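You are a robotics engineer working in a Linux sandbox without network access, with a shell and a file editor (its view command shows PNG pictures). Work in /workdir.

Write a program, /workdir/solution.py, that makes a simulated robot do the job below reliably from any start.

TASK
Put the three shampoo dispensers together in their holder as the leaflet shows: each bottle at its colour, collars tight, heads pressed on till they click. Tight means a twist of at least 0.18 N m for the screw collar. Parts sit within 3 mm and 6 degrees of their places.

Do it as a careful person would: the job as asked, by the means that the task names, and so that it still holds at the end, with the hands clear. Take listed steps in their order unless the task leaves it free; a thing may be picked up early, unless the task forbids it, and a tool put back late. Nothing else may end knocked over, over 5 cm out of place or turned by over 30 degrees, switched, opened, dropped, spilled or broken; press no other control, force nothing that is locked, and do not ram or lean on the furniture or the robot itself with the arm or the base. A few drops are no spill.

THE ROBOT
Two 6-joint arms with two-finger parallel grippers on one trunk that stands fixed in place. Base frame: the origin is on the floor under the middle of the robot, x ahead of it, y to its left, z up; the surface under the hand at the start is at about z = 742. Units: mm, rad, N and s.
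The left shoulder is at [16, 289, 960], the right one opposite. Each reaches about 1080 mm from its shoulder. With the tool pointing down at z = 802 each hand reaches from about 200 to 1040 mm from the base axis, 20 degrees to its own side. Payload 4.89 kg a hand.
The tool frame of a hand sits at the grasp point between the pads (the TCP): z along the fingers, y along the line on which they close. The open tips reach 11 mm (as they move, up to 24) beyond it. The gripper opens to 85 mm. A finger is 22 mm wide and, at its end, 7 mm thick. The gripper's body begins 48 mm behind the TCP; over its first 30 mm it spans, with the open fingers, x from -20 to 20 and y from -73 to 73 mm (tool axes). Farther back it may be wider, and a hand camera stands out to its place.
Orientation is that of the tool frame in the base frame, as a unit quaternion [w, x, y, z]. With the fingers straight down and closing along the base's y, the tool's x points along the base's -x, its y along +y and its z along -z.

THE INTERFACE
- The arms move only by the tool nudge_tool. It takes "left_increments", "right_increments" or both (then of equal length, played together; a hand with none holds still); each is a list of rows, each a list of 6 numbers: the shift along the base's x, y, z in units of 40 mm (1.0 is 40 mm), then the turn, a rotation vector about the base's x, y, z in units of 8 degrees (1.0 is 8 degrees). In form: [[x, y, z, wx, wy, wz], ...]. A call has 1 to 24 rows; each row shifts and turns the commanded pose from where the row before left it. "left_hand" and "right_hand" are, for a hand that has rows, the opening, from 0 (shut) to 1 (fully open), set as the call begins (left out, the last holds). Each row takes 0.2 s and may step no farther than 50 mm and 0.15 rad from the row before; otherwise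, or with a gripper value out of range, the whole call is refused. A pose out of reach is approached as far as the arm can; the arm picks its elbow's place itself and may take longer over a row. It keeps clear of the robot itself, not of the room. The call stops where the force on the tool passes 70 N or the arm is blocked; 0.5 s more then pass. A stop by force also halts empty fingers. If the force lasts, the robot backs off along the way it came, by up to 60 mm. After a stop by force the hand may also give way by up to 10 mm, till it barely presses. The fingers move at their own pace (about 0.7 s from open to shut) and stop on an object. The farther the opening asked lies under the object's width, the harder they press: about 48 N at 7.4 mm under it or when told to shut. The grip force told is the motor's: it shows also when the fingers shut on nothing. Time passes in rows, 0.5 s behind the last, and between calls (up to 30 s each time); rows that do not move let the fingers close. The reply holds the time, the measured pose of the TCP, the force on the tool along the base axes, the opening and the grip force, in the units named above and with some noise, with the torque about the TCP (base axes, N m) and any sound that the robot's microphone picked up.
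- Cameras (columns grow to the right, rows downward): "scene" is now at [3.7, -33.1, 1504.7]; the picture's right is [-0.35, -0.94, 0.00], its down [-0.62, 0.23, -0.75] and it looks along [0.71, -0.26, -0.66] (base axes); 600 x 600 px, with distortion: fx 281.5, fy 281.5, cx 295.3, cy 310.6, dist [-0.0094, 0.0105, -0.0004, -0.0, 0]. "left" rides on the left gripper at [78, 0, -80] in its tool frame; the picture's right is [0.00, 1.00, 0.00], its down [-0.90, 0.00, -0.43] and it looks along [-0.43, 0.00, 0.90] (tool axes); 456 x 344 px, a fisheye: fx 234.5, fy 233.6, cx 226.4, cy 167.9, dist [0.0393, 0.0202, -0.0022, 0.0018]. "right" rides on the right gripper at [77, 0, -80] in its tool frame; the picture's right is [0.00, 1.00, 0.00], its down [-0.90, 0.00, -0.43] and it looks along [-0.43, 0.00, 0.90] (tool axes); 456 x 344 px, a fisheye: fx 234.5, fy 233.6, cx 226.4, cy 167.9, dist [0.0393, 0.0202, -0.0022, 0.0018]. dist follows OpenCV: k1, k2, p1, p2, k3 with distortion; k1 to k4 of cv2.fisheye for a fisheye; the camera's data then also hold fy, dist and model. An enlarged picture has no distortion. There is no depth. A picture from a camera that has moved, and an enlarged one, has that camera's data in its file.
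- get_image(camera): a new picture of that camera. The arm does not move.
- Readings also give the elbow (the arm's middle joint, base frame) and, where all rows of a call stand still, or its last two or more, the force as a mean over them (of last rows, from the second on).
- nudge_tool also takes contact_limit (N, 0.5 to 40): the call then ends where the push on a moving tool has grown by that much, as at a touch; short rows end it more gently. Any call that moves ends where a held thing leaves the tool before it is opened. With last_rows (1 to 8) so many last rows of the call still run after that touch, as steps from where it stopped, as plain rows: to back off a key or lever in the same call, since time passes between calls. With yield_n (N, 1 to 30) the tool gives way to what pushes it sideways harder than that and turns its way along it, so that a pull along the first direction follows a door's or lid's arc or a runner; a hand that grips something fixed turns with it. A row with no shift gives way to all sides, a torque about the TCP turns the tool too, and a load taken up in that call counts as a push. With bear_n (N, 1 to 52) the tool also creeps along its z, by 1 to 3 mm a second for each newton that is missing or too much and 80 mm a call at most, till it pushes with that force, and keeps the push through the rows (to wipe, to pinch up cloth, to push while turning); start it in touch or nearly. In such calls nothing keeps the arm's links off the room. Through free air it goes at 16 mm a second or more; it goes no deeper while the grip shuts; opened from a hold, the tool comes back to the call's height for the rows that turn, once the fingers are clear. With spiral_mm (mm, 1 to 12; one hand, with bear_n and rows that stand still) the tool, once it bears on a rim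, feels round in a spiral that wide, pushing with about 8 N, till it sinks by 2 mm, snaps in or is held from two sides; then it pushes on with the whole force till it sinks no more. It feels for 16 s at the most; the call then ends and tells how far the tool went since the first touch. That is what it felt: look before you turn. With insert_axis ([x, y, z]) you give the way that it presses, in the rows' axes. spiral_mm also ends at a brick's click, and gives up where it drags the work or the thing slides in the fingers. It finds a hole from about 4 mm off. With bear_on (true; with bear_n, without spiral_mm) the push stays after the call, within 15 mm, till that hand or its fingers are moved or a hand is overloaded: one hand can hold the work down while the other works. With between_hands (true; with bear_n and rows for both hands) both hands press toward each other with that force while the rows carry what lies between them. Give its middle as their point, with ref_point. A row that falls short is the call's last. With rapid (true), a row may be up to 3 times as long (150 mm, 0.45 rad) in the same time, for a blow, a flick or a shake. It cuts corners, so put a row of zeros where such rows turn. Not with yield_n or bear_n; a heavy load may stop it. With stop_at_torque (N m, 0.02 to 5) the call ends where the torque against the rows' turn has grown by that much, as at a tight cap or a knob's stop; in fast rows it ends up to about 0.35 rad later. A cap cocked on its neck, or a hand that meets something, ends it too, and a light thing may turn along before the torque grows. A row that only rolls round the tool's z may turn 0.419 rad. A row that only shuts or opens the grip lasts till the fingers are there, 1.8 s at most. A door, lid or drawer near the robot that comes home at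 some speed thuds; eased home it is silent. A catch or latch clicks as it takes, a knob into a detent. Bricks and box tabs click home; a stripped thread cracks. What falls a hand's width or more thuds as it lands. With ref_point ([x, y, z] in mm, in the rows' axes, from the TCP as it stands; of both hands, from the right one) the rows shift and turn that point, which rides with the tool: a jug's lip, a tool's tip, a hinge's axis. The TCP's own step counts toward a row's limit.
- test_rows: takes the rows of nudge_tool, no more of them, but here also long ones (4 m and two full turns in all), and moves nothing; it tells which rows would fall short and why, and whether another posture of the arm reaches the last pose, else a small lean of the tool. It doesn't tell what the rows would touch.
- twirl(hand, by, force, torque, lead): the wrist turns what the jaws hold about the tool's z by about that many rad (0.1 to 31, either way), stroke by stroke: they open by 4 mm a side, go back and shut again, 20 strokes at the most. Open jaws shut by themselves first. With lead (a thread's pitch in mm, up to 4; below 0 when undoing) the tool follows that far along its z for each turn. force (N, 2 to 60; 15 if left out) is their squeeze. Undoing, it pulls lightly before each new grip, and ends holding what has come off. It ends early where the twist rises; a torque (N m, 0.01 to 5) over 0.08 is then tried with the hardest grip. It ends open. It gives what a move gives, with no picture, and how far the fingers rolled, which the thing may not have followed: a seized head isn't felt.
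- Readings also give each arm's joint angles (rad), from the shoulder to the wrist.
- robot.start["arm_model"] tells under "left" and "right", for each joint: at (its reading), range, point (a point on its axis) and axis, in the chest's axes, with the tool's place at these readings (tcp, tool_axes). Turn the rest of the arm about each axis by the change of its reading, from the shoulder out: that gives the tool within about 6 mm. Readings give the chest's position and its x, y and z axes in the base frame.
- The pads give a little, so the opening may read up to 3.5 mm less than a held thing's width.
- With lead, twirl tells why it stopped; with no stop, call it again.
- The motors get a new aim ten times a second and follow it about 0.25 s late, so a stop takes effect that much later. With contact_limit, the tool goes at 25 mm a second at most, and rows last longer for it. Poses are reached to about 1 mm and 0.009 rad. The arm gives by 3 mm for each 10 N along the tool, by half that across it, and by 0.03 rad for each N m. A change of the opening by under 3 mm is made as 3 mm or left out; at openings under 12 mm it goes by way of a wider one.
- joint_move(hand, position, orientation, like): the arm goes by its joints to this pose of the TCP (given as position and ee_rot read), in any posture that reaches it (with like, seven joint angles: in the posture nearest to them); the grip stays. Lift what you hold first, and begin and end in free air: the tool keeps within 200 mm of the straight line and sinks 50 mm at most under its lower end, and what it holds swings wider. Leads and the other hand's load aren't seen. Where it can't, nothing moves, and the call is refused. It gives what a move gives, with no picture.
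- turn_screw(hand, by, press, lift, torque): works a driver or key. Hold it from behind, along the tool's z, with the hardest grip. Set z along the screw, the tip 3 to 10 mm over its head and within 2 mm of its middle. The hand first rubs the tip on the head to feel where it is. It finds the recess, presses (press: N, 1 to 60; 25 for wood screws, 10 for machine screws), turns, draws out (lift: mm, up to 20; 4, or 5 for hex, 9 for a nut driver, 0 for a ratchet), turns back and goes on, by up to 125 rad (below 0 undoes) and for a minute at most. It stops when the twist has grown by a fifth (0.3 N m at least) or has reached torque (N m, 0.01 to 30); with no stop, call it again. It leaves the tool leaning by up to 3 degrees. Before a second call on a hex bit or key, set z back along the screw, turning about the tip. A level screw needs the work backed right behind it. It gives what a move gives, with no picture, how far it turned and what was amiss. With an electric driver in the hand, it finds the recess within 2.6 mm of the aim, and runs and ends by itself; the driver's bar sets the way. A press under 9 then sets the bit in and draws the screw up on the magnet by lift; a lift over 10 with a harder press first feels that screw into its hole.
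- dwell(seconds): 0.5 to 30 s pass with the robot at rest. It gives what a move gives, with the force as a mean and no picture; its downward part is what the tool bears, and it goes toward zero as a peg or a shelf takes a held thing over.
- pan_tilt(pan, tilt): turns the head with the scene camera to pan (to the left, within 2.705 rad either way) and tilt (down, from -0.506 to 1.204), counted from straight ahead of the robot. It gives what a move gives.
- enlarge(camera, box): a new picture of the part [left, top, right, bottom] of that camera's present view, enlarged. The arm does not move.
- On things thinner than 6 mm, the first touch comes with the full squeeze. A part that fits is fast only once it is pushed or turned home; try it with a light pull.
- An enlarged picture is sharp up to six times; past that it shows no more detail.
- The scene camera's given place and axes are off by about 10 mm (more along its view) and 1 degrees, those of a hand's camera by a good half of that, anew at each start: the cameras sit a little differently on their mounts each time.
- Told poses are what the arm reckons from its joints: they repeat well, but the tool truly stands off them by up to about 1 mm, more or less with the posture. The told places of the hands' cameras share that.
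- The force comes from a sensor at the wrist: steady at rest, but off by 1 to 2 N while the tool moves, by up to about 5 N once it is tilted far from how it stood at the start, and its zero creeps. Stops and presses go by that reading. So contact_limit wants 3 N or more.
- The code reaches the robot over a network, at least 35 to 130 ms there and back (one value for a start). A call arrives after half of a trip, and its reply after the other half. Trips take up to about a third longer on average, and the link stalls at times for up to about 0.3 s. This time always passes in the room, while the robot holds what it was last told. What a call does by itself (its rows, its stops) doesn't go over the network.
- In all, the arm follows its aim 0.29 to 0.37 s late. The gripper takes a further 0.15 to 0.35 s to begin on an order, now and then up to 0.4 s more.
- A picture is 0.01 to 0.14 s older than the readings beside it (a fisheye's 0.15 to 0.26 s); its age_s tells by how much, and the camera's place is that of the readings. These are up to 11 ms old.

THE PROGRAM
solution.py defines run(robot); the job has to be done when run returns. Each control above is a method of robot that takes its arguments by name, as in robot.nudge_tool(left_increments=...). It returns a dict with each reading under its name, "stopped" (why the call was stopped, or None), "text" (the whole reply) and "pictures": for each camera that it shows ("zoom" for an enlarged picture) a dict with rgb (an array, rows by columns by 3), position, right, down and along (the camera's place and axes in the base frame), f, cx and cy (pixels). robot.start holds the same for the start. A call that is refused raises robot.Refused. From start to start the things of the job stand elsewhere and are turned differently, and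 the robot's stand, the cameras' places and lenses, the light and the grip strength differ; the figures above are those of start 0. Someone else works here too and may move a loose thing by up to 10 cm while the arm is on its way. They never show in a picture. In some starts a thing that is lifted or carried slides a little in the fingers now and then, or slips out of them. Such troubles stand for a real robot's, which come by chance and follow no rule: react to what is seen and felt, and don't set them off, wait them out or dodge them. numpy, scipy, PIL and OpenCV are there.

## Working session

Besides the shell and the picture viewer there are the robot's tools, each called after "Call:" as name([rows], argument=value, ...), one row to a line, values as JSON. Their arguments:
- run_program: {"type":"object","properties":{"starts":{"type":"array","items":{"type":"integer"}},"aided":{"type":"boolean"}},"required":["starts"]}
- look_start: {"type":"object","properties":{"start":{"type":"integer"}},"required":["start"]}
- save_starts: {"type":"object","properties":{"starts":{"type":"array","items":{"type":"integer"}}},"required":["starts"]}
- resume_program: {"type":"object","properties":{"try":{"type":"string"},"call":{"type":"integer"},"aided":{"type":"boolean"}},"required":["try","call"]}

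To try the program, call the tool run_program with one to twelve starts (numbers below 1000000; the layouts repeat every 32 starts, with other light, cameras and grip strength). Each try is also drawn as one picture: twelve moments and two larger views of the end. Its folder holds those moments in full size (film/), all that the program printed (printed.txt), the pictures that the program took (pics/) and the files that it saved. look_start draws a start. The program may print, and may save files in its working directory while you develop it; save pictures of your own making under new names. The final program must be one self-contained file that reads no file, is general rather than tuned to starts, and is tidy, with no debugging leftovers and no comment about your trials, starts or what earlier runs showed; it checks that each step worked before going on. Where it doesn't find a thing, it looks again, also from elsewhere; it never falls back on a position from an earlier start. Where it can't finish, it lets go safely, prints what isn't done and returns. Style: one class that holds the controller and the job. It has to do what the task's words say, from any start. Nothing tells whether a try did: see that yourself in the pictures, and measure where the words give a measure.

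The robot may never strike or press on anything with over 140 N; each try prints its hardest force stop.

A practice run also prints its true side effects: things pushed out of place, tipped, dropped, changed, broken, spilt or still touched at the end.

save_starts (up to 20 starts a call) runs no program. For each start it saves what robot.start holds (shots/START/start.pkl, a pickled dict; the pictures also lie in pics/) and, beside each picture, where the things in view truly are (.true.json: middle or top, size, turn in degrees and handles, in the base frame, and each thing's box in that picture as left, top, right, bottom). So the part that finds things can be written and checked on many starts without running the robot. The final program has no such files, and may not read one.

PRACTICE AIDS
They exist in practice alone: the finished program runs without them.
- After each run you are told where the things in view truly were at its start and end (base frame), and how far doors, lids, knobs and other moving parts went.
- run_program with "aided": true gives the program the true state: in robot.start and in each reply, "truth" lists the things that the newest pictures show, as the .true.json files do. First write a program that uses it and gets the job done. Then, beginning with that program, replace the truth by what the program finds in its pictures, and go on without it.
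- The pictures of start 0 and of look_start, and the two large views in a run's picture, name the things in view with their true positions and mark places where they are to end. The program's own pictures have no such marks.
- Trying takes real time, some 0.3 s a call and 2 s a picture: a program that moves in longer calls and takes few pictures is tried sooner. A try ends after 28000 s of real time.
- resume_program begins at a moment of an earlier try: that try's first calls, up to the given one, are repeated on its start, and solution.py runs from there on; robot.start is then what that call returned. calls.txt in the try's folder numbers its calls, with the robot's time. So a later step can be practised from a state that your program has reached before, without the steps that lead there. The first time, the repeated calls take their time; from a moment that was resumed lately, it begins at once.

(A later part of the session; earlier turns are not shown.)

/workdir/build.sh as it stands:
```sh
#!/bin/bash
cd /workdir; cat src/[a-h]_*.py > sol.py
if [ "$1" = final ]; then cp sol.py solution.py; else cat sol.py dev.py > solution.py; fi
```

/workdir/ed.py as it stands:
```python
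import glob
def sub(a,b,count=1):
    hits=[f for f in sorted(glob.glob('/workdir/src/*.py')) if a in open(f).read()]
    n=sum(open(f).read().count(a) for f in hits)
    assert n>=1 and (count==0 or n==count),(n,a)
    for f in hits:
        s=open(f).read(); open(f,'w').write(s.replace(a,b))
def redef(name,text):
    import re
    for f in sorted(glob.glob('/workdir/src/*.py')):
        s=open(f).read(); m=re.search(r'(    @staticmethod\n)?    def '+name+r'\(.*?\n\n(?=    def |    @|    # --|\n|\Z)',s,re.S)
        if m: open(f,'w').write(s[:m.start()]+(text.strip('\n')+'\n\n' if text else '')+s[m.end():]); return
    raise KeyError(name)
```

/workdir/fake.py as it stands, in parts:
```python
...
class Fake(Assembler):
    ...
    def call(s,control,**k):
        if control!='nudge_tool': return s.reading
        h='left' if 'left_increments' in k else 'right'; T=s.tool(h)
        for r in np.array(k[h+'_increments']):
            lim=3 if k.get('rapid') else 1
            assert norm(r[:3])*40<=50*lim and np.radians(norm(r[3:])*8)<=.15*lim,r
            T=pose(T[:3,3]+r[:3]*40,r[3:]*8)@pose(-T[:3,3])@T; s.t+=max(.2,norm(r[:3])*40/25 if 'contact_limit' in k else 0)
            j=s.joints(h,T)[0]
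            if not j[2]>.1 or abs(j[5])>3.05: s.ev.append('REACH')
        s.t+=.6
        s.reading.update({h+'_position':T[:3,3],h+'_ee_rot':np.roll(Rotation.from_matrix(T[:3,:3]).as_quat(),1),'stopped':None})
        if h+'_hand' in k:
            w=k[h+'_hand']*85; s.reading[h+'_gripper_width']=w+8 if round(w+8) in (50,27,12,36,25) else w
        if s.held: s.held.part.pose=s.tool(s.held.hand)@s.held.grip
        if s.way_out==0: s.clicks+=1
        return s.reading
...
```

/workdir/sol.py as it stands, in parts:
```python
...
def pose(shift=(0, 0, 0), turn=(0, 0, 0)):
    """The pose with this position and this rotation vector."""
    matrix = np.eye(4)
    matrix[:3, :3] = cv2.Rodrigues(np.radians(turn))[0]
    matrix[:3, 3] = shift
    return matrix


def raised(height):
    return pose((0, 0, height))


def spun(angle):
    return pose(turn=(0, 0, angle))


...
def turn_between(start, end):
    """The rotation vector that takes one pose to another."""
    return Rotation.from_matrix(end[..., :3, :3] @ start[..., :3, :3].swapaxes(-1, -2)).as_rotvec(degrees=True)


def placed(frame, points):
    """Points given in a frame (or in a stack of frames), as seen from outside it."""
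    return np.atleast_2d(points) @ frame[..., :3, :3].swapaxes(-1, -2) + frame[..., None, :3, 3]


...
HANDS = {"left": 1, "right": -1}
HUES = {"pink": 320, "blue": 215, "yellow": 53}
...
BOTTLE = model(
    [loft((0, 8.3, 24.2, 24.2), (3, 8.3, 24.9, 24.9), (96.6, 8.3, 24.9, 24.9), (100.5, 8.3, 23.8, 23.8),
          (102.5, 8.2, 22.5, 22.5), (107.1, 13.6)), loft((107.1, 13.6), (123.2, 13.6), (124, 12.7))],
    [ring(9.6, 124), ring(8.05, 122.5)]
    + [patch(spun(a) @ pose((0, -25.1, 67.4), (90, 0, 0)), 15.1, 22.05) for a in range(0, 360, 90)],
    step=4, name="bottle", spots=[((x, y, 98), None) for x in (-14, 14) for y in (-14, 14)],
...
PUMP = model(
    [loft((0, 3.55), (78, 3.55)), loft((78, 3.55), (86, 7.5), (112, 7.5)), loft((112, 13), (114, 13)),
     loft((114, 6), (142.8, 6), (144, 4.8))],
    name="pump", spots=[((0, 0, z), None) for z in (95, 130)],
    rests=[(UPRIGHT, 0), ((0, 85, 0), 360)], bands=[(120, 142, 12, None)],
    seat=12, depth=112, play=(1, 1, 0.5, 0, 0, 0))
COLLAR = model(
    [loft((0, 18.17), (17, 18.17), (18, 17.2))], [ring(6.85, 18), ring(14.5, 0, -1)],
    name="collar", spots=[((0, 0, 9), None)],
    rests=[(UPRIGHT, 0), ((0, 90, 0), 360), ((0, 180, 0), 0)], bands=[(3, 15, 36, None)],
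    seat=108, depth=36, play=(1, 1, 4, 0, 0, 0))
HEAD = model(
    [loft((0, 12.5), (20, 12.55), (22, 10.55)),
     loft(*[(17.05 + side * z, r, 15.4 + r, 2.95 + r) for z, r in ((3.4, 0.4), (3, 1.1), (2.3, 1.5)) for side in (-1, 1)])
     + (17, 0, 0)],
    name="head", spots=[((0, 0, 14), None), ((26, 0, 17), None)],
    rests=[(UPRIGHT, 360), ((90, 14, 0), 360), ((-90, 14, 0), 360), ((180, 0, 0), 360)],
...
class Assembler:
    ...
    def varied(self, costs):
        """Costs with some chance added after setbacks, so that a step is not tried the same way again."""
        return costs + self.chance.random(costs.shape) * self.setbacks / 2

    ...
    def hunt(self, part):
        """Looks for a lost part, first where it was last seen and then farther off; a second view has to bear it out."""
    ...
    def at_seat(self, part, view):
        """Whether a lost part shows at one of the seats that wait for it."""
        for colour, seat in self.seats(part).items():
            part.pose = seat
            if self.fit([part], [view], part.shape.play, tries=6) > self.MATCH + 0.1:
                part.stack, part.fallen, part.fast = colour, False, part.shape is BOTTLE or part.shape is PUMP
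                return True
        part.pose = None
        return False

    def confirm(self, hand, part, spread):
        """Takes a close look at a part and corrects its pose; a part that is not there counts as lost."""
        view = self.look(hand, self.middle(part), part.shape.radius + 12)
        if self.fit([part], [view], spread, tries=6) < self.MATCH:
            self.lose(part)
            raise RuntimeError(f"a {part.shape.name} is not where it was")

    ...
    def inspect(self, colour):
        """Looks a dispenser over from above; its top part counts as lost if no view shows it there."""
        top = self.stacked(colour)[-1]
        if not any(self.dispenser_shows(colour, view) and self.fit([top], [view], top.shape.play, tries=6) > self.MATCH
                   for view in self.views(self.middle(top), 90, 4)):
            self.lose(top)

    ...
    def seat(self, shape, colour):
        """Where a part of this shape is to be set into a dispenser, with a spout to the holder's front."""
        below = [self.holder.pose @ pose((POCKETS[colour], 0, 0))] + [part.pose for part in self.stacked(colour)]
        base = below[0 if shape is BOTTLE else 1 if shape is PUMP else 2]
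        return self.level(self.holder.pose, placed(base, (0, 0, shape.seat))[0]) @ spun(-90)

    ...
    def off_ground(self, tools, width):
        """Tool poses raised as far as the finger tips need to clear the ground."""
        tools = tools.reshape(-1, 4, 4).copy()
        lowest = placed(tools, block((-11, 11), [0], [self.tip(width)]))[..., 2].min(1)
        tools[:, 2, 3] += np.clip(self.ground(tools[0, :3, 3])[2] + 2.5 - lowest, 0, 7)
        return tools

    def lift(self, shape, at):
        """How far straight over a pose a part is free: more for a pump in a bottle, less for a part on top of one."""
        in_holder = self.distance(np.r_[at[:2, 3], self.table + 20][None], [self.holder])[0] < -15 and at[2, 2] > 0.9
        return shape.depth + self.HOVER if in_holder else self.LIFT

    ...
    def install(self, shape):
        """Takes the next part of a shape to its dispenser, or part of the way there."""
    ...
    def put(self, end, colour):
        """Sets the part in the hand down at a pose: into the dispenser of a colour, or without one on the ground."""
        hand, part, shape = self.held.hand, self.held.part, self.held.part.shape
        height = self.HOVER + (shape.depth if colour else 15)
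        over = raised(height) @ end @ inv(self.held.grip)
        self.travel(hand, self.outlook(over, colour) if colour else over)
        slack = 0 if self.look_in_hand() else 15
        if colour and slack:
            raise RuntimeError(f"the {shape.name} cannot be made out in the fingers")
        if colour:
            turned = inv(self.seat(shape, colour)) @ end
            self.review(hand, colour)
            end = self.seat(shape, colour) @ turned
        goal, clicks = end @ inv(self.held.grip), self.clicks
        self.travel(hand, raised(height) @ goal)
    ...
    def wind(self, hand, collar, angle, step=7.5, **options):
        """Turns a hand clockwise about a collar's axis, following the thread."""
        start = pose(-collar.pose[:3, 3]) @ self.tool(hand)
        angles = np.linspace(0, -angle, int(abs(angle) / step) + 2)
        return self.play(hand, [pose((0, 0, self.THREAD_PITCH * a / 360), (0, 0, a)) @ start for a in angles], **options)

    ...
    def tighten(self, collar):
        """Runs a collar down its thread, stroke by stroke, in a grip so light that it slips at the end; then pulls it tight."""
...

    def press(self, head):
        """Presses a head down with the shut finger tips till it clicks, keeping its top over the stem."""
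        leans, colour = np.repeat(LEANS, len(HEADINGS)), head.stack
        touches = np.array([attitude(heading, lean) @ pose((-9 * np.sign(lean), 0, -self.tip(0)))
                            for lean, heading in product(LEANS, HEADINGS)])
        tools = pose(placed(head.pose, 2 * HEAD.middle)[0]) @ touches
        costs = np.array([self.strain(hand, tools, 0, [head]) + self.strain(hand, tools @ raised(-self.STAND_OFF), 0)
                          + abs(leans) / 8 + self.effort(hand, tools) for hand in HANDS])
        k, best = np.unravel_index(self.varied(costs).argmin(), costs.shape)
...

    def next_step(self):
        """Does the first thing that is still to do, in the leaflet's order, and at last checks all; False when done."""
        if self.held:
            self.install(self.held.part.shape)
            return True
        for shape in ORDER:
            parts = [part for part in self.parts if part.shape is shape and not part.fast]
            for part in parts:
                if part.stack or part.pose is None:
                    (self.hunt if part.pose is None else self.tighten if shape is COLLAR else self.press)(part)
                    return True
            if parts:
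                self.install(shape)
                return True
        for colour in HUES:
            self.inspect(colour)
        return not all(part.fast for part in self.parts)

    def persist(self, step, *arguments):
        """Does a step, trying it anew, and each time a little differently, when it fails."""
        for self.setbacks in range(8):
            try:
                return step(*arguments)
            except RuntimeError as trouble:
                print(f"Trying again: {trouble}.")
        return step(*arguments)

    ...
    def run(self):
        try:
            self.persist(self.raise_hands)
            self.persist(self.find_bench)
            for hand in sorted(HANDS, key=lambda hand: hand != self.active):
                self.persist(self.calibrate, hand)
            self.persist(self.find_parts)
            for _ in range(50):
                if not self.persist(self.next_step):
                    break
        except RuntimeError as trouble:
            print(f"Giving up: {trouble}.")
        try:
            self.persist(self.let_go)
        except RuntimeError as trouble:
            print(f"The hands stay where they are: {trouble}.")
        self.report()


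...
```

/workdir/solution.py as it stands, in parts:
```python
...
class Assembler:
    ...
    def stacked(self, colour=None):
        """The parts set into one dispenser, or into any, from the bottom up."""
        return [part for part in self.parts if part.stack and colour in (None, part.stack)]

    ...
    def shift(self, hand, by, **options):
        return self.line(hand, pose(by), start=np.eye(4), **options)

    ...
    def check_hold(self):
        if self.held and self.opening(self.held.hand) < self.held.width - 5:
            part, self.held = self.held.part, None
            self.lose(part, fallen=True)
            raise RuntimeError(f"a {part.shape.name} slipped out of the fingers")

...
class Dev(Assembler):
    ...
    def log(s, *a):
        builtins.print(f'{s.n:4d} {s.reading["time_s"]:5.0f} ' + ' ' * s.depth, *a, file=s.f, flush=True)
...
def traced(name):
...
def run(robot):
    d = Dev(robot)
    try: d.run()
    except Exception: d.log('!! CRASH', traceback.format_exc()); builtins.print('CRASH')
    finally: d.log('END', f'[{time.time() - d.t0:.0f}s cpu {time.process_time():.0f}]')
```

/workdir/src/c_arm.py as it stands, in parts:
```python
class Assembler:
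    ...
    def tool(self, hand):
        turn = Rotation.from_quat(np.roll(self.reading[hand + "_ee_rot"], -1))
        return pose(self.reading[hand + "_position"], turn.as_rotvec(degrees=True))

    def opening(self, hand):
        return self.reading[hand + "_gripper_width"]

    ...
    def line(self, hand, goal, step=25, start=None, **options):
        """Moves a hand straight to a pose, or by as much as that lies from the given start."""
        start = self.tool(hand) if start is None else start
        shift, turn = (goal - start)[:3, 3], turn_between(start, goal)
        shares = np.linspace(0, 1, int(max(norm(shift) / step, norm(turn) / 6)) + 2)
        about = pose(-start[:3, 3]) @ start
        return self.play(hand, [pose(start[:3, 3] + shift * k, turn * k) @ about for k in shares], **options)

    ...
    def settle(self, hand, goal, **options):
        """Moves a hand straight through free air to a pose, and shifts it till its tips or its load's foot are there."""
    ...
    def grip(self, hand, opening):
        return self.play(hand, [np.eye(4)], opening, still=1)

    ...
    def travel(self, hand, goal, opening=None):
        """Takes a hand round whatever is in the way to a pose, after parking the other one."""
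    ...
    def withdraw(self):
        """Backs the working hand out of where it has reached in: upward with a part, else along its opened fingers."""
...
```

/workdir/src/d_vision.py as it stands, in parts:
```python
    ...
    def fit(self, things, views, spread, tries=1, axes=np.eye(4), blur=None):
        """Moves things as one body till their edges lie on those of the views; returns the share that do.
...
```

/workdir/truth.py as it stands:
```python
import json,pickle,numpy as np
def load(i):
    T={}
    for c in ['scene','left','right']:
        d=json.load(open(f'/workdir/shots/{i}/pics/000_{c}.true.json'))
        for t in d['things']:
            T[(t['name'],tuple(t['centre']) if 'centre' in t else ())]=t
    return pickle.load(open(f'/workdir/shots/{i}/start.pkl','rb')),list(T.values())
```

```bash
cd /workdir && cp -r src src_bak_ctx && python - <<'EOF'
from ed import *
sub('''                part.stack, part.fallen, part.fast = colour, False, part.shape is BOTTLE or part.shape is PUMP
                return True''','''                part.stack, part.fallen = colour, False
                part.fast = part.pose[2, 3] - seat[2, 3] < 1.5 if part.shape is HEAD else part.shape is not COLLAR
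                return True''')
sub('''        return costs + self.chance.random(costs.shape) * self.setbacks / 2''','''        return costs + self.chance.random(costs.shape) * min(self.setbacks / 2, 2)''')
sub('''    def persist(self, step, *arguments):''','''    def advance(self):
        """Works on till one more part is fast in its place; False when all is done."""
        done = sum(part.fast for part in self.parts)
        for _ in range(8):
            if not self.next_step():
                return False
            if sum(part.fast for part in self.parts) > done:
                return True
        raise RuntimeError("the work does not get on")

    def persist(self, step, *arguments):''')
sub('''            for _ in range(50):
                if not self.persist(self.next_step):''','''            for _ in range(2 * len(self.parts)):
                if not self.persist(self.advance):''')
EOF
grep -n "setbacks" src/*.py; ./tr 24
```

```text
src/c_arm.py:31:        self.setbacks = 0
src/c_arm.py:174:        """Costs with some chance added after setbacks, so that a step is not tried the same way again."""
src/c_arm.py:175:        return costs + self.chance.random(costs.shape) * min(self.setbacks / 2, 2)
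src/e_find.py:67:        usable = costs < costs.min() + 0.7 + self.setbacks / 4
src/f_job.py:184:        if np.isinf(way.cost) or self.held and self.setbacks > 3:
src/f_job.py:232:        spread = np.multiply((3, 0.5, 4, 0.7, 5, 4), 1 + self.setbacks)
src/f_job.py:233:        slid = self.fit([part], [view], spread, tries=10 + 20 * self.setbacks, axes=axes)
src/f_job.py:407:        for self.setbacks in range(8):
src/f_job.py:416:        if self.held and self.setbacks < 4:
44: 511 END [1402s cpu 97];
52: 448 END [1256s cpu 90];
55: 471 END [1473s cpu 95];
65: 517 END [1424s cpu 100];
66: 699 END [1807s cpu 128];
69: 127 the pump cannot be made out in the fingers;599 END [1543s cpu 111];
74: 465 a head is not where it was;560 END [1541s cpu 107];
78: 572 END [1525s cpu 106];
79: 594 END [1581s cpu 110];
81: 575 END [1641s cpu 105];
86: 139 a pump is not where it was;519 END [1469s cpu 103];
90: 576 END [1543s cpu 103];
```

```bash
cd /workdir && python - <<'EOF'
from ed import *
sub('''        if np.isinf(way.cost) or self.held and self.setbacks > 3:''','''        if np.isinf(way.cost) or self.held and self.held.attempts > 3:''')
sub('''        spread = np.multiply((3, 0.5, 4, 0.7, 5, 4), 1 + self.setbacks)
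        slid = self.fit([part], [view], spread, tries=10 + 20 * self.setbacks, axes=axes)''','''        spread = np.multiply((3, 0.5, 4, 0.7, 5, 4), self.held.attempts)
        slid = self.fit([part], [view], spread, tries=20 * self.held.attempts - 10, axes=axes)''')
sub('''        over = raised(height) @ end @ inv(self.held.grip)
''','''        over = raised(height) @ end @ inv(self.held.grip)
        self.held.attempts += 1
''')
sub('for self.setbacks in range(8):','for self.setbacks in range(10):')
redef('pick','''
    def take(self, part, hold):
        """Grips a part in the given way (hand, kind of grasp, heading); returns the hand, the grasp and its width."""
        grasps, widths, _ = self.grasps(part.shape)
        hand, grasp, width = list(HANDS)[hold[0]], grasps[hold[1:]], widths[hold[1]]
        self.travel(hand, part.pose @ grasp @ raised(-self.STAND_OFF), width + 14)
        spread = (3, 3, 2, 4, 4, 5) if part.fallen or part.stack else (3, 3, 0.5, 0.2, 0.2, 5)
        self.confirm(hand, part, spread)
        goal = self.off_ground(part.pose @ grasp, width)[0]
        self.way_out = width + 14
        self.line(hand, goal @ raised(-50))
        self.settle(hand, goal, contact_limit=8)
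        self.confirm(hand, part, np.divide(spread, 3))
        self.grip(hand, width - 8)
        if not width - 4.5 < self.opening(hand) < width + 2:
            raise RuntimeError(f"the fingers did not close properly on a {part.shape.name}")
        return hand, grasp, width

    def pick(self, part, hold):
        """Takes a part and lifts it."""
        hand, grasp, width = self.take(part, hold)
        grip, part.stack, part.fast = inv(self.tool(hand)) @ part.pose, None, False
        centred = pose((0, -placed(grip, (0, 0, grasp[2, 3]))[0, 1], 0)) @ grip
        holds = np.full((len(HANDS), *self.grasps(part.shape)[2].shape), np.inf)
        holds[hold] = 0
        self.held = Record(hand=hand, part=part, width=width, grip=centred, holds=holds, attempts=0,
                           clear=part.pose[2, 3] + self.lift(part.shape, part.pose))
        self.withdraw()
''')
sub('''    def press(self, head):''','''    def askew(self, head):
        """How far the spout of a head on its stem is turned from the holder's front."""
        return turn_between(self.seat(HEAD, head.stack), head.pose)[2]

    def aim(self, head):
        """Turns a head on its stem till its spout points to the holder's front."""
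        table = self.holds(head, head.pose)
        if np.isinf(table.min()):
            raise RuntimeError(f"no hand can turn the {head.stack} head")
        hand = self.take(head, np.unravel_index(table.argmin(), table.shape))[0]
        self.wind(hand, head, self.askew(head), step=2, stop_at_torque=0.35)
        head.pose = head.pose @ spun(-self.askew(head))
        self.withdraw()
        self.confirm(hand, head, HEAD.play)

    def press(self, head):''')
redef('next_step','''
    def next_step(self):
        """Does the first thing that is still to do, in the leaflet's order, and at last checks all; False when done."""
        todo = [part for part in self.parts if not part.fast]
        begun = [part for part in todo if part.shape is todo[0].shape and (part.stack or part.pose is None)]
        if self.held:
            self.install(self.held.part.shape)
        elif not todo:
            for colour in HUES:
                self.inspect(colour)
            return not all(part.fast for part in self.parts)
        elif not begun:
            self.install(todo[0].shape)
        elif begun[0].pose is None:
            self.hunt(begun[0])
        elif begun[0].shape is COLLAR:
            self.tighten(begun[0])
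        elif abs(self.askew(begun[0])) > 4:
            self.aim(begun[0])
        else:
            self.press(begun[0])
        return True
''')
EOF
grep -n "def stacked" -A3 src/c_arm.py; cat resume.py; ls runs | tail -5; ls runs/024_start90 | head -30
```

```text
46:    def stacked(self, colour=None):
47-        """The parts set into one dispenser, or into any, from the bottom up."""
48-        return [part for part in self.parts if part.stack and colour in (None, part.stack)]
49-
"""resume.py RUN START VIEW [extra.py]: solution.py that goes on from the state at that view"""
import sys,base64,subprocess
subprocess.run('./build.sh')
from vt import *
d=f'runs/{int(sys.argv[1]):03d}_start{sys.argv[2]}'; V_=views(d); o=V_[int(sys.argv[3])]; o={k:v for k,v in o.items() if k not in('truth','pic')}
o['lens']={};o['mount']={}
for c in ('left','right','scene'):
    j=json.load(open(f'{d}/pics/000_{c}.json')); o['lens'][c]=j
    if c!='scene':
        w=[x for x in V_.values() if x['hand']==c][0]; v=restore(w); M=inv(pose(turn=(0,180,0)))@v.camera_pose(j); M[:3,3]=(inv(v.tool(c))@v.camera_pose(w['pic']))[:3,3]; o['mount'][c]=M
open('solution.py','a').write(f'''
import base64
def restored(robot):
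    st=pickle.loads(base64.b64decode({base64.b64encode(pickle.dumps(o))!r}))
    for c,l in st['lens'].items(): l['rgb']=np.zeros((600,600,3) if c=='scene' else (344,456,3))
    robot.start['pictures']=st['lens']
    v=Dev(robot); v.reading={{**st['reading'],**robot.start}}; v.mount=st['mount']; v.table=st['table']; v.mount_error=dict(st['err'])
    fixed=[v.holder,v.leaflet,*v.trays,*v.parts]
    for k,(t,(n,c,P,stack,fallen)) in enumerate(zip(fixed,st['things'])): t.pose,t.stack,t.fallen,t.fast=P,stack,fallen,st['fast'][k] if 'fast' in st else bool(stack)
    v.fixtures=[v.new(globals()[n],at=P) for n,c,P,_,_ in st['things'][len(fixed):]]
    if st.get('held'):
        h,i,g=st['held']; p=v.parts[i]; G,W,C=v.grasps(p.shape); k=np.unravel_index(norm((G-inv(g))*(30,30,30,1),axis=(2,3)).argmin(),C.shape); H=np.full((2,*C.shape),np.inf); H[list(HANDS).index(h),k[0],k[1]]=0
        v.held=Record(hand=h,part=p,grip=g,width=W[k[0]],holds=H,clear=0); p.pose=v.tool(h)@g
    v.active=st['active']; return v
'''+(open(sys.argv[4]).read() if len(sys.argv)>4 else '''
def run(robot):
    v=restored(robot); v.raise_hands=v.find_bench=v.find_parts=v.calibrate=lambda *a:None; v.run()
'''))
024_start78
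024_start79
024_start81
024_start86
024_start90
calls.txt
film
film.png
log.txt
pics
printed.txt
solution.py
views.pkl
```

```bash
cd /workdir && cat > faults.py <<'EOF'

class Faulty(Dev):
    def __init__(s, robot):
        super().__init__(robot); s.fr = np.random.default_rng(int(abs(robot.start['left_position'][0]) * 10) + int(robot.start['pictures']['scene']['rgb'].sum() % 1000))
        s.count = {}; s.which = {n: s.fr.integers(1, 4) for n in ('bottle', 'pump', 'collar', 'head')}; s.which['bottle'] = 0
        if s.fr.random() < 0.5: s.which['pump'] = 0
        s.skews = [s.fr.choice([-12, 12]), 0, 0]; s.after = True
    def pick(s, part, hold):
        n = part.shape.name; s.count[n] = s.count.get(n, 0) + 1
        s.drop = s.count[n] == s.which[n]
        return super().pick(part, hold)
    def withdraw(s):
        if s.held and s.way_out is not None and getattr(s, 'drop', False):
            s.drop = False; h = s.fr.uniform(15, 70); s.log('!! FAULT drop', s.held.part.shape.name, round(h))
            s.shift(s.active, (0, 0, h), step=12)
            s.call('nudge_tool', **{s.active + '_increments': [[0, 0, 0.1, 0, 0, 0]] * 5, s.active + '_hand': (s.held.width + 8) / 85})
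            s.call('nudge_tool', **{s.active + '_increments': [[0, 0, 0.3, 0, 0, 0]] * 4, s.active + '_hand': (s.held.width - 8) / 85})
            s.way_out = None; s.check_hold()
        return super().withdraw()
    def put(s, end, colour):
        if colour and s.held.part.shape is HEAD and s.skews:
            a = s.skews.pop(0); end = end @ spun(a)
            if a: s.log('!! FAULT skew', a)
        return super().put(end, colour)
    def let_go(s):
        if s.after and all(p.fast for p in s.parts):
            s.after = False; head = s.stacked('blue')[-1]; ask = s.askew
            s.log('!! FAULT turn clicked head', ask(head))
            try:
                s.askew = lambda h: ask(h) + 3; s.aim(head); s.log('!! FAULT now', ask(head))
                s.askew = ask; s.aim(head); s.log('!! FAULT now', ask(head))
            except RuntimeError as e: s.log('!! FAULT failed', e)
            s.askew = ask
        return super().let_go()
traced('aim')
def run(robot):
    d = Faulty(robot)
    try: d.run()
    except Exception: d.log('!! CRASH', traceback.format_exc()); builtins.print('CRASH')
    finally: d.log('END', f'[{time.time() - d.t0:.0f}s cpu {time.process_time():.0f}]')
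EOF
./build.sh && cat faults.py >> solution.py && python -c "import solution" && cat fake.py | head -40
```

```text
"""planning-only simulator: perfect kinematics and vision"""
import sys,copy
from vt import *
import truth
class Fake(Assembler):
    def __init__(s,i,seed=0,verbose=False):
        st,T=truth.load(i); super().__init__(Record(start=st)); s.verbose=verbose; s.t=0; s.ev=[]; s.rng=np.random.default_rng(seed); s.chance=np.random.default_rng(seed)
        th=[t for t in map(thing,T) if t]; s.missing=[]
        s.table=[t for t in th if t.shape is HOLDER][0].pose[2,3]
        s.raise_hands()
        for p in [s.holder,s.leaflet,*s.trays,*s.parts]:
            c=[t for t in th if t.shape is p.shape and (p.shape is not BOTTLE or t.colour==p.colour)]
            if c: p.pose=c[0].pose; th=[t for t in th if t is not c[0]]
            else: s.missing.append(p.shape.name)
        yaw=[t['yaw'] for t in T if t['name']=='dip pump'][0]; s.missing=[m for m in s.missing if m not in('tray','leaflet')]
        mean=lambda sh:np.r_[np.mean([p.pose[:2,3] for p in s.parts if p.shape is sh and p.pose is not None],0),s.table]
        for k,P in enumerate([pose(mean(BOTTLE),(0,0,yaw))@pose((-8,-22,0)),pose(mean(COLLAR),(0,0,yaw))@pose((0,5,0))]):
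            c=[t for t in map(thing,T) if t and t.shape is TRAY and norm((t.pose-P)[:3,3])<100]; s.trays[k].pose=c[0].pose if c else P
        if s.leaflet.pose is None: s.leaflet.pose=s.trays[1].pose@pose((-292,272,0))
        if s.missing: return
        s.place_wall(5); s.fixtures+=[s.new(RIM,at=t.pose) for t in s.trays]+[s.new(SOCKET,at=p.pose) for p in s.parts if p.shape is PUMP]
    def call(s,control,**k):
        if control!='nudge_tool': return s.reading
        h='left' if 'left_increments' in k else 'right'; T=s.tool(h)
        for r in np.array(k[h+'_increments']):
            lim=3 if k.get('rapid') else 1
            assert norm(r[:3])*40<=50*lim and np.radians(norm(r[3:])*8)<=.15*lim,r
            T=pose(T[:3,3]+r[:3]*40,r[3:]*8)@pose(-T[:3,3])@T; s.t+=max(.2,norm(r[:3])*40/25 if 'contact_limit' in k else 0)
            j=s.joints(h,T)[0]
            if not j[2]>.1 or abs(j[5])>3.05: s.ev.append('REACH')
        s.t+=.6
        s.reading.update({h+'_position':T[:3,3],h+'_ee_rot':np.roll(Rotation.from_matrix(T[:3,:3]).as_quat(),1),'stopped':None})
        if h+'_hand' in k:
            w=k[h+'_hand']*85; s.reading[h+'_gripper_width']=w+8 if round(w+8) in (50,27,12,36,25) else w
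        if s.held: s.held.part.pose=s.tool(s.held.hand)@s.held.grip
        if s.way_out==0: s.clicks+=1
        return s.reading
    def confirm(s,*a): pass
    def review(s,*a): pass
    def look_in_hand(s): return True
```

Call:
run_program(starts=[6,7,8,9,11,13,17,19], aided=true)

```text
start 6: the program ran to its end; ended at 949 s after 502 calls; force stops 0; side effects: none; picture: runs/025_start6/film.png
truly, at the start (base frame, mm): bottle holder middle [795.0, -23.0, 758.0], turned 114.0 degrees; pink pump bottle middle [792.0, -261.0, 804.0], turned 105.0 degrees; dip pump middle [696.0, 185.0, 814.0], turned 99.0 degrees; blue pump bottle middle [858.0, -360.0, 804.0], turned 94.0 degrees; dip pump middle [683.0, 259.0, 814.0], turned 99.0 degrees; yellow pump bottle middle [945.0, -235.0, 804.0], turned 110.0 degrees; dip pump middle [671.0, 332.0, 814.0], turned 99.0 degrees; screw collar middle [779.0, 198.0, 751.0], turned -81.0 degrees; pump head middle [864.0, 212.0, 753.0], turned 99.0 degrees; screw collar middle [767.0, 272.0, 751.0], turned -81.0 degrees; pump head middle [852.0, 286.0, 753.0], turned 99.0 degrees; screw collar middle [755.0, 346.0, 751.0], turned -81.0 degrees; pump head middle [839.0, 360.0, 753.0], turned 99.0 degrees; dispenser leaflet middle [548.0, -70.0, 871.0], turned 100.0 degrees; pump tray middle [762.0, 272.0, 768.0], turned 99.0 degrees; bottle tray middle [886.0, -298.0, 745.0], turned 101.0 degrees
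truly, at the end (base frame, mm): bottle holder middle [795.0, -23.0, 758.0], turned 114.0 degrees; pink pump bottle middle [828.0, -98.0, 810.0], turned 115.0 degrees; dip pump middle [828.0, -99.0, 832.0], turned 94.0 degrees; blue pump bottle middle [795.0, -23.0, 810.0], turned 112.0 degrees; dip pump middle [763.0, 52.0, 832.0], turned 86.0 degrees; yellow pump bottle middle [762.0, 52.0, 810.0], turned 111.0 degrees; dip pump middle [795.0, -23.0, 832.0], turned 116.0 degrees; screw collar middle [795.0, -23.0, 868.0], turned -65.0 degrees; pump head middle [838.0, -95.0, 902.0], turned 113.0 degrees; screw collar middle [828.0, -98.0, 868.0], turned -96.0 degrees; pump head middle [851.0, 287.0, 753.0], turned 95.0 degrees; screw collar middle [762.0, 52.0, 868.0], turned -97.0 degrees; pump head middle [805.0, -18.0, 902.0], turned 114.0 degrees
Trying again: a pump slipped out of the fingers.
Trying again: a collar slipped out of the fingers.
Trying again: a head slipped out of the fingers.
Trying again: no hand can take a head from where it is.
Trying again: no hand can take a head from where it is.
Trying again: no hand can take a head from where it is.
Trying again: no hand can take a head from where it is.
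Trying again: no hand can take a head from where it is.
Trying again: no hand can take a head from where it is.
Trying again: no hand can take a head from where it is.
Trying again: no hand can take a head from where it is.
Trying again: no hand can take a head from where it is.
Giving up: no hand can take a head from where it is.
Not done on the yellow dispenser: head.

start 7: the program ran to its end; ended at 975 s after 502 calls; force stops 0; side effects: none; picture: runs/025_start7/film.png
truly, at the start (base frame, mm): bottle holder middle [817.0, -14.0, 760.0], turned 102.0 degrees; pink pump bottle middle [797.0, -257.0, 806.0], turned 106.0 degrees; dip pump middle [717.0, 175.0, 816.0], turned 102.0 degrees; blue pump bottle middle [865.0, -355.0, 806.0], turned 95.0 degrees; dip pump middle [701.0, 248.0, 816.0], turned 102.0 degrees; yellow pump bottle middle [949.0, -228.0, 806.0], turned 111.0 degrees; dip pump middle [686.0, 321.0, 816.0], turned 102.0 degrees; screw collar middle [800.0, 192.0, 753.0], turned -78.0 degrees; pump head middle [884.0, 210.0, 755.0], turned 102.0 degrees; screw collar middle [784.0, 266.0, 753.0], turned -78.0 degrees; pump head middle [868.0, 284.0, 755.0], turned 102.0 degrees; screw collar middle [769.0, 339.0, 753.0], turned -78.0 degrees; pump head middle [853.0, 357.0, 755.0], turned 102.0 degrees; dispenser leaflet middle [559.0, -48.0, 873.0], turned 99.0 degrees; bottle tray middle [892.0, -292.0, 747.0], turned 102.0 degrees; pump tray middle [779.0, 265.0, 770.0], turned 102.0 degrees
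truly, at the end (base frame, mm): bottle holder middle [817.0, -14.0, 760.0], turned 102.0 degrees; pink pump bottle middle [834.0, -95.0, 812.0], turned 101.0 degrees; dip pump middle [800.0, 66.0, 834.0], turned 101.0 degrees; blue pump bottle middle [817.0, -14.0, 812.0], turned 99.0 degrees; dip pump middle [817.0, -14.0, 834.0], turned 89.0 degrees; yellow pump bottle middle [800.0, 66.0, 812.0], turned 100.0 degrees; dip pump middle [834.0, -94.0, 834.0], turned 94.0 degrees; screw collar middle [800.0, 66.0, 870.0], turned -89.0 degrees; pump head middle [845.0, -92.0, 904.0], turned 102.0 degrees; screw collar middle [817.0, -14.0, 870.0], turned -92.0 degrees; pump head middle [843.0, 235.0, 754.0], turned -79.0 degrees; screw collar middle [834.0, -95.0, 870.0], turned -89.0 degrees; pump head middle [810.0, 68.0, 904.0], turned 103.0 degrees
Trying again: a pump slipped out of the fingers.
Trying again: a collar slipped out of the fingers.
Trying again: a head slipped out of the fingers.
Trying again: no hand can take a head from where it is.
Trying again: no hand can take a head from where it is.
Trying again: no hand can take a head from where it is.
Trying again: no hand can take a head from where it is.
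Trying again: no hand can take a head from where it is.
Trying again: no hand can take a head from where it is.
Trying again: no hand can take a head from where it is.
Trying again: no hand can take a head from where it is.
Trying again: no hand can take a head from where it is.
Trying again: no hand can take a head from where it is.
Giving up: no hand can take a head from where it is.
Not done on the blue dispenser: head.

start 8: the program ran to its end; ended at 927 s after 483 calls; force stops 0; side effects: none; picture: runs/025_start8/film.png
truly, at the start (base frame, mm): bottle holder middle [819.0, -14.0, 751.0], turned 89.0 degrees; pink pump bottle middle [816.0, -290.0, 797.0], turned 109.0 degrees; dip pump middle [710.0, 183.0, 807.0], turned 103.0 degrees; blue pump bottle middle [888.0, -384.0, 797.0], turned 98.0 degrees; dip pump middle [694.0, 257.0, 807.0], turned 103.0 degrees; yellow pump bottle middle [967.0, -255.0, 797.0], turned 114.0 degrees; dip pump middle [677.0, 330.0, 807.0], turned 103.0 degrees; screw collar middle [793.0, 202.0, 744.0], turned -77.0 degrees; pump head middle [877.0, 221.0, 746.0], turned 103.0 degrees; screw collar middle [777.0, 275.0, 744.0], turned -77.0 degrees; pump head middle [860.0, 294.0, 746.0], turned 103.0 degrees; screw collar middle [760.0, 348.0, 744.0], turned -77.0 degrees; pump head middle [844.0, 367.0, 746.0], turned 103.0 degrees; dispenser leaflet middle [580.0, -66.0, 864.0], turned 103.0 degrees; bottle tray middle [912.0, -321.0, 738.0], turned 105.0 degrees; pump tray middle [772.0, 274.0, 761.0], turned 103.0 degrees
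truly, at the end (base frame, mm): bottle holder middle [819.0, -14.0, 751.0], turned 89.0 degrees; pink pump bottle middle [818.0, -97.0, 803.0], turned 88.0 degrees; blue pump bottle middle [819.0, -14.0, 803.0], turned 88.0 degrees; dip pump middle [820.0, -15.0, 825.0], turned 100.0 degrees; yellow pump bottle middle [820.0, 68.0, 803.0], turned 87.0 degrees; dip pump middle [821.0, 68.0, 825.0], turned 100.0 degrees; screw collar middle [819.0, -14.0, 861.0], turned -109.0 degrees; pump head middle [875.0, 220.0, 746.0], turned 98.0 degrees; screw collar middle [820.0, 68.0, 861.0], turned -91.0 degrees; pump head middle [829.0, -97.0, 895.0], turned 89.0 degrees; screw collar middle [818.0, -97.0, 861.0], turned -87.0 degrees; pump head middle [830.0, -15.0, 895.0], turned 89.0 degrees
Trying again: a collar slipped out of the fingers.
Trying again: a collar is not where it was.
Trying again: a head slipped out of the fingers.
Trying again: no hand can take a head from where it is.
Trying again: no hand can take a head from where it is.
Trying again: no hand can take a head from where it is.
Trying again: no hand can take a head from where it is.
Trying again: no hand can take a head from where it is.
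Trying again: no hand can take a head from where it is.
Trying again: no hand can take a head from where it is.
Trying again: no hand can take a head from where it is.
Trying again: no hand can take a head from where it is.
Giving up: no hand can take a head from where it is.
Not done on the yellow dispenser: head.

start 9: the program ran to its end; ended at 893 s after 448 calls; force stops 0; side effects: none; picture: runs/025_start9/film.png
truly, at the start (base frame, mm): bottle holder middle [806.0, 114.0, 753.0], turned -98.0 degrees; pink pump bottle middle [953.0, 328.0, 799.0], turned -101.0 degrees; dip pump middle [848.0, -111.0, 809.0], turned -103.0 degrees; blue pump bottle middle [938.0, 446.0, 799.0], turned -112.0 degrees; dip pump middle [832.0, -184.0, 809.0], turned -103.0 degrees; yellow pump bottle middle [805.0, 373.0, 799.0], turned -96.0 degrees; dip pump middle [815.0, -257.0, 809.0], turned -103.0 degrees; screw collar middle [765.0, -92.0, 746.0], turned 77.0 degrees; pump head middle [681.0, -73.0, 748.0], turned -103.0 degrees; screw collar middle [749.0, -165.0, 746.0], turned 77.0 degrees; pump head middle [665.0, -147.0, 748.0], turned -103.0 degrees; screw collar middle [732.0, -238.0, 746.0], turned 77.0 degrees; pump head middle [649.0, -220.0, 748.0], turned -103.0 degrees; pump tray middle [754.0, -166.0, 762.0], turned -103.0 degrees
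truly, at the end (base frame, mm): bottle holder middle [806.0, 114.0, 753.0], turned -98.0 degrees; pink pump bottle middle [818.0, 195.0, 805.0], turned -99.0 degrees; dip pump middle [806.0, 114.0, 827.0], turned -99.0 degrees; blue pump bottle middle [806.0, 114.0, 805.0], turned -101.0 degrees; dip pump middle [794.0, 33.0, 827.0], turned -99.0 degrees; yellow pump bottle middle [795.0, 33.0, 805.0], turned -100.0 degrees; dip pump middle [818.0, 195.0, 827.0], turned -88.0 degrees; screw collar middle [818.0, 195.0, 863.0], turned 59.0 degrees; pump head middle [684.0, -72.0, 748.0], turned -106.0 degrees; screw collar middle [795.0, 33.0, 863.0], turned 74.0 degrees; pump head middle [784.0, 34.0, 896.0], turned -98.0 degrees; screw collar middle [806.0, 114.0, 863.0], turned 76.0 degrees; pump head middle [808.0, 197.0, 897.0], turned -98.0 degrees
Trying again: a collar is not where it was.
Trying again: a collar slipped out of the fingers.
Trying again: a head slipped out of the fingers.
Trying again: no hand can take a head from where it is.
Trying again: no hand can take a head from where it is.
Trying again: no hand can take a head from where it is.
Trying again: no hand can take a head from where it is.
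Trying again: no hand can take a head from where it is.
Trying again: no hand can take a head from where it is.
Trying again: no hand can take a head from where it is.
Trying again: no hand can take a head from where it is.
Trying again: no hand can take a head from where it is.
Trying again: no hand can take a head from where it is.
Giving up: no hand can take a head from where it is.
Not done on the blue dispenser: head.

start 11: the program ran to its end; ended at 1089 s after 557 calls; force stops 0; side effects: none; picture: runs/025_start11/film.png
truly, at the start (base frame, mm): bottle holder middle [864.0, 29.0, 763.0], turned -93.0 degrees; pink pump bottle middle [946.0, 271.0, 809.0], turned -89.0 degrees; dip pump middle [938.0, -197.0, 819.0], turned -94.0 degrees; blue pump bottle middle [907.0, 383.0, 809.0], turned -100.0 degrees; dip pump middle [933.0, -272.0, 819.0], turned -94.0 degrees; yellow pump bottle middle [791.0, 285.0, 809.0], turned -84.0 degrees; dip pump middle [928.0, -347.0, 819.0], turned -94.0 degrees; screw collar middle [853.0, -192.0, 756.0], turned 86.0 degrees; pump head middle [767.0, -186.0, 758.0], turned -94.0 degrees; screw collar middle [848.0, -266.0, 756.0], turned 86.0 degrees; pump head middle [762.0, -261.0, 758.0], turned -94.0 degrees; screw collar middle [843.0, -341.0, 756.0], turned 86.0 degrees; pump head middle [757.0, -336.0, 758.0], turned -94.0 degrees; bottle tray middle [864.0, 331.0, 750.0], turned -93.0 degrees; pump tray middle [853.0, -267.0, 772.0], turned -94.0 degrees
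truly, at the end (base frame, mm): bottle holder middle [864.0, 29.0, 763.0], turned -93.0 degrees; pink pump bottle middle [868.0, 111.0, 815.0], turned -95.0 degrees; dip pump middle [865.0, 29.0, 837.0], turned -135.0 degrees; blue pump bottle middle [865.0, 30.0, 815.0], turned -94.0 degrees; dip pump middle [868.0, 111.0, 837.0], turned -97.0 degrees; yellow pump bottle middle [861.0, -52.0, 815.0], turned -94.0 degrees; dip pump middle [861.0, -52.0, 837.0], turned -102.0 degrees; screw collar middle [865.0, 30.0, 873.0], turned 76.0 degrees; pump head middle [854.0, 29.0, 906.0], turned -93.0 degrees; screw collar middle [861.0, -52.0, 873.0], turned 69.0 degrees; pump head middle [850.0, -52.0, 906.0], turned -93.0 degrees; screw collar middle [868.0, 111.0, 873.0], turned 72.0 degrees; pump head middle [829.0, -336.0, 758.0], turned -94.0 degrees
Trying again: a bottle slipped out of the fingers.
Trying again: a pump slipped out of the fingers.
Trying again: a collar slipped out of the fingers.
Trying again: a head slipped out of the fingers.
Trying again: no hand can take a head from where it is.
Trying again: no hand can take a head from where it is.
Trying again: no hand can take a head from where it is.
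Trying again: no hand can take a head from where it is.
Trying again: no hand can take a head from where it is.
Trying again: no hand can take a head from where it is.
Trying again: no hand can take a head from where it is.
Trying again: no hand can take a head from where it is.
Trying again: no hand can take a head from where it is.
Trying again: no hand can take a head from where it is.
Giving up: no hand can take a head from where it is.
Not done on the pink dispenser: head.

start 13: the program ran to its end; ended at 871 s after 416 calls; force stops 0; side effects: none; picture: runs/025_start13/film.png
truly, at the start (base frame, mm): bottle holder middle [813.0, 14.0, 769.0], turned 74.0 degrees; pink pump bottle middle [806.0, -248.0, 815.0], turned 106.0 degrees; dip pump middle [695.0, 216.0, 825.0], turned 101.0 degrees; blue pump bottle middle [873.0, -346.0, 815.0], turned 95.0 degrees; dip pump middle [681.0, 290.0, 825.0], turned 101.0 degrees; yellow pump bottle middle [958.0, -221.0, 815.0], turned 111.0 degrees; dip pump middle [667.0, 363.0, 825.0], turned 101.0 degrees; screw collar middle [779.0, 232.0, 762.0], turned -79.0 degrees; pump head middle [863.0, 248.0, 764.0], turned 101.0 degrees; screw collar middle [764.0, 306.0, 762.0], turned -79.0 degrees; pump head middle [849.0, 322.0, 764.0], turned 101.0 degrees; screw collar middle [750.0, 379.0, 762.0], turned -79.0 degrees; pump head middle [834.0, 396.0, 764.0], turned 101.0 degrees; dispenser leaflet middle [557.0, -29.0, 882.0], turned 101.0 degrees; pump tray middle [759.0, 305.0, 779.0], turned 101.0 degrees; bottle tray middle [901.0, -284.0, 756.0], turned 102.0 degrees
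truly, at the end (base frame, mm): bottle holder middle [813.0, 14.0, 769.0], turned 74.0 degrees; pink pump bottle middle [790.0, -65.0, 821.0], turned 71.0 degrees; dip pump middle [790.0, -65.0, 843.0], turned 75.0 degrees; blue pump bottle middle [813.0, 14.0, 821.0], turned 72.0 degrees; dip pump middle [813.0, 14.0, 843.0], turned 64.0 degrees; yellow pump bottle middle [837.0, 93.0, 821.0], turned 71.0 degrees; dip pump middle [837.0, 92.0, 843.0], turned 111.0 degrees; screw collar middle [790.0, -65.0, 879.0], turned -89.0 degrees; pump head middle [824.0, 11.0, 913.0], turned 74.0 degrees; screw collar middle [813.0, 14.0, 879.0], turned -91.0 degrees; pump head middle [827.0, 357.0, 763.0], turned -113.0 degrees; screw collar middle [837.0, 93.0, 879.0], turned -90.0 degrees; pump head middle [834.0, 397.0, 764.0], turned 99.0 degrees
Trying again: a pump slipped out of the fingers.
Trying again: a collar slipped out of the fingers.
Trying again: a head slipped out of the fingers.
Trying again: no hand can take a head from where it is.
Trying again: no hand can take a head from where it is.
Trying again: no hand can take a head from where it is.
Trying again: no hand can take a head from where it is.
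Trying again: no hand can take a head from where it is.
Trying again: no hand can take a head from where it is.
Trying again: no hand can take a head from where it is.
Trying again: no hand can take a head from where it is.
Trying again: no hand can take a head from where it is.
Trying again: no hand can take a head from where it is.
Giving up: no hand can take a head from where it is.
Not done on the pink dispenser: head.
Not done on the yellow dispenser: head.

start 17: the program ran to its end; ended at 1309 s after 701 calls; force stops 0; side effects: none; picture: runs/025_start17/film.png
truly, at the start (base frame, mm): bottle holder middle [842.0, -80.0, 770.0], turned 97.0 degrees; pink pump bottle middle [740.0, -321.0, 816.0], turned 94.0 degrees; dip pump middle [754.0, 150.0, 826.0], turned 89.0 degrees; blue pump bottle middle [785.0, -431.0, 816.0], turned 83.0 degrees; dip pump middle [756.0, 225.0, 826.0], turned 89.0 degrees; yellow pump bottle middle [895.0, -326.0, 816.0], turned 99.0 degrees; dip pump middle [758.0, 300.0, 826.0], turned 89.0 degrees; screw collar middle [839.0, 148.0, 763.0], turned -91.0 degrees; pump head middle [925.0, 145.0, 765.0], turned 89.0 degrees; screw collar middle [841.0, 222.0, 763.0], turned -91.0 degrees; pump head middle [927.0, 220.0, 765.0], turned 89.0 degrees; screw collar middle [843.0, 297.0, 763.0], turned -91.0 degrees; pump head middle [929.0, 295.0, 765.0], turned 89.0 degrees; dispenser leaflet middle [566.0, -35.0, 882.0], turned 88.0 degrees; pump tray middle [836.0, 223.0, 779.0], turned 89.0 degrees; bottle tray middle [825.0, -376.0, 757.0], turned 90.0 degrees
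truly, at the end (base frame, mm): bottle holder middle [842.0, -80.0, 770.0], turned 97.0 degrees; pink pump bottle middle [853.0, -162.0, 822.0], turned 96.0 degrees; dip pump middle [832.0, 1.0, 844.0], turned 95.0 degrees; blue pump bottle middle [842.0, -80.0, 822.0], turned 96.0 degrees; dip pump middle [843.0, -81.0, 844.0], turned 74.0 degrees; yellow pump bottle middle [832.0, 1.0, 822.0], turned 97.0 degrees; dip pump middle [853.0, -161.0, 844.0], turned 93.0 degrees; screw collar middle [832.0, 1.0, 880.0], turned -92.0 degrees; pump head middle [853.0, -79.0, 914.0], turned 97.0 degrees; screw collar middle [842.0, -80.0, 880.0], turned -84.0 degrees; pump head middle [924.0, 220.0, 765.0], turned 82.0 degrees; screw collar middle [853.0, -162.0, 880.0], turned 168.0 degrees; pump head middle [864.0, -160.0, 913.0], turned 97.0 degrees
Trying again: a pump slipped out of the fingers.
Trying again: a collar is not where it was.
Trying again: a collar slipped out of the fingers.
Trying again: a collar is not where it was.
Trying again: a head slipped out of the fingers.
Trying again: no hand can take a head from where it is.
Trying again: no hand can take a head from where it is.
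Trying again: no hand can take a head from where it is.
Trying again: no hand can take a head from where it is.
Trying again: no hand can take a head from where it is.
Trying again: no hand can take a head from where it is.
Trying again: no hand can take a head from where it is.
Trying again: no hand can take a head from where it is.
Trying again: no hand can take a head from where it is.
Giving up: no hand can take a head from where it is.
Not done on the yellow dispenser: head.

start 19: the program ran to its end; ended at 939 s after 475 calls; force stops 0; side effects: none; picture: runs/025_start19/film.png
truly, at the start (base frame, mm): bottle holder middle [831.0, -14.0, 762.0], turned -101.0 degrees; pink pump bottle middle [910.0, 250.0, 808.0], turned -83.0 degrees; dip pump middle [890.0, -232.0, 818.0], turned -93.0 degrees; blue pump bottle middle [861.0, 358.0, 808.0], turned -94.0 degrees; dip pump middle [886.0, -307.0, 818.0], turned -93.0 degrees; yellow pump bottle middle [755.0, 249.0, 808.0], turned -78.0 degrees; dip pump middle [882.0, -382.0, 818.0], turned -93.0 degrees; screw collar middle [805.0, -228.0, 755.0], turned 87.0 degrees; pump head middle [720.0, -223.0, 757.0], turned -93.0 degrees; screw collar middle [801.0, -303.0, 755.0], turned 87.0 degrees; pump head middle [716.0, -298.0, 757.0], turned -93.0 degrees; screw collar middle [797.0, -378.0, 755.0], turned 87.0 degrees; pump head middle [712.0, -373.0, 757.0], turned -93.0 degrees; pump tray middle [806.0, -303.0, 771.0], turned -93.0 degrees; bottle tray middle [823.0, 302.0, 749.0], turned -87.0 degrees
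truly, at the end (base frame, mm): bottle holder middle [831.0, -14.0, 762.0], turned -101.0 degrees; pink pump bottle middle [847.0, 67.0, 814.0], turned -103.0 degrees; blue pump bottle middle [831.0, -14.0, 814.0], turned -102.0 degrees; dip pump middle [832.0, -14.0, 836.0], turned -91.0 degrees; yellow pump bottle middle [815.0, -94.0, 814.0], turned -103.0 degrees; dip pump middle [815.0, -94.0, 836.0], turned -108.0 degrees; screw collar middle [815.0, -94.0, 872.0], turned 78.0 degrees; pump head middle [821.0, -12.0, 906.0], turned -101.0 degrees; screw collar middle [831.0, -14.0, 872.0], turned 83.0 degrees; pump head middle [717.0, -297.0, 757.0], turned -97.0 degrees; screw collar middle [847.0, 67.0, 872.0], turned 83.0 degrees; pump head middle [836.0, 69.0, 905.0], turned -100.0 degrees
Trying again: a collar slipped out of the fingers.
Trying again: a head slipped out of the fingers.
Trying again: no hand can take a head from where it is.
Trying again: no hand can take a head from where it is.
Trying again: no hand can take a head from where it is.
Trying again: no hand can take a head from where it is.
Trying again: no hand can take a head from where it is.
Trying again: no hand can take a head from where it is.
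Trying again: no hand can take a head from where it is.
Trying again: no hand can take a head from where it is.
Trying again: no hand can take a head from where it is.
Giving up: no hand can take a head from where it is.
Not done on the yellow dispenser: head.
```

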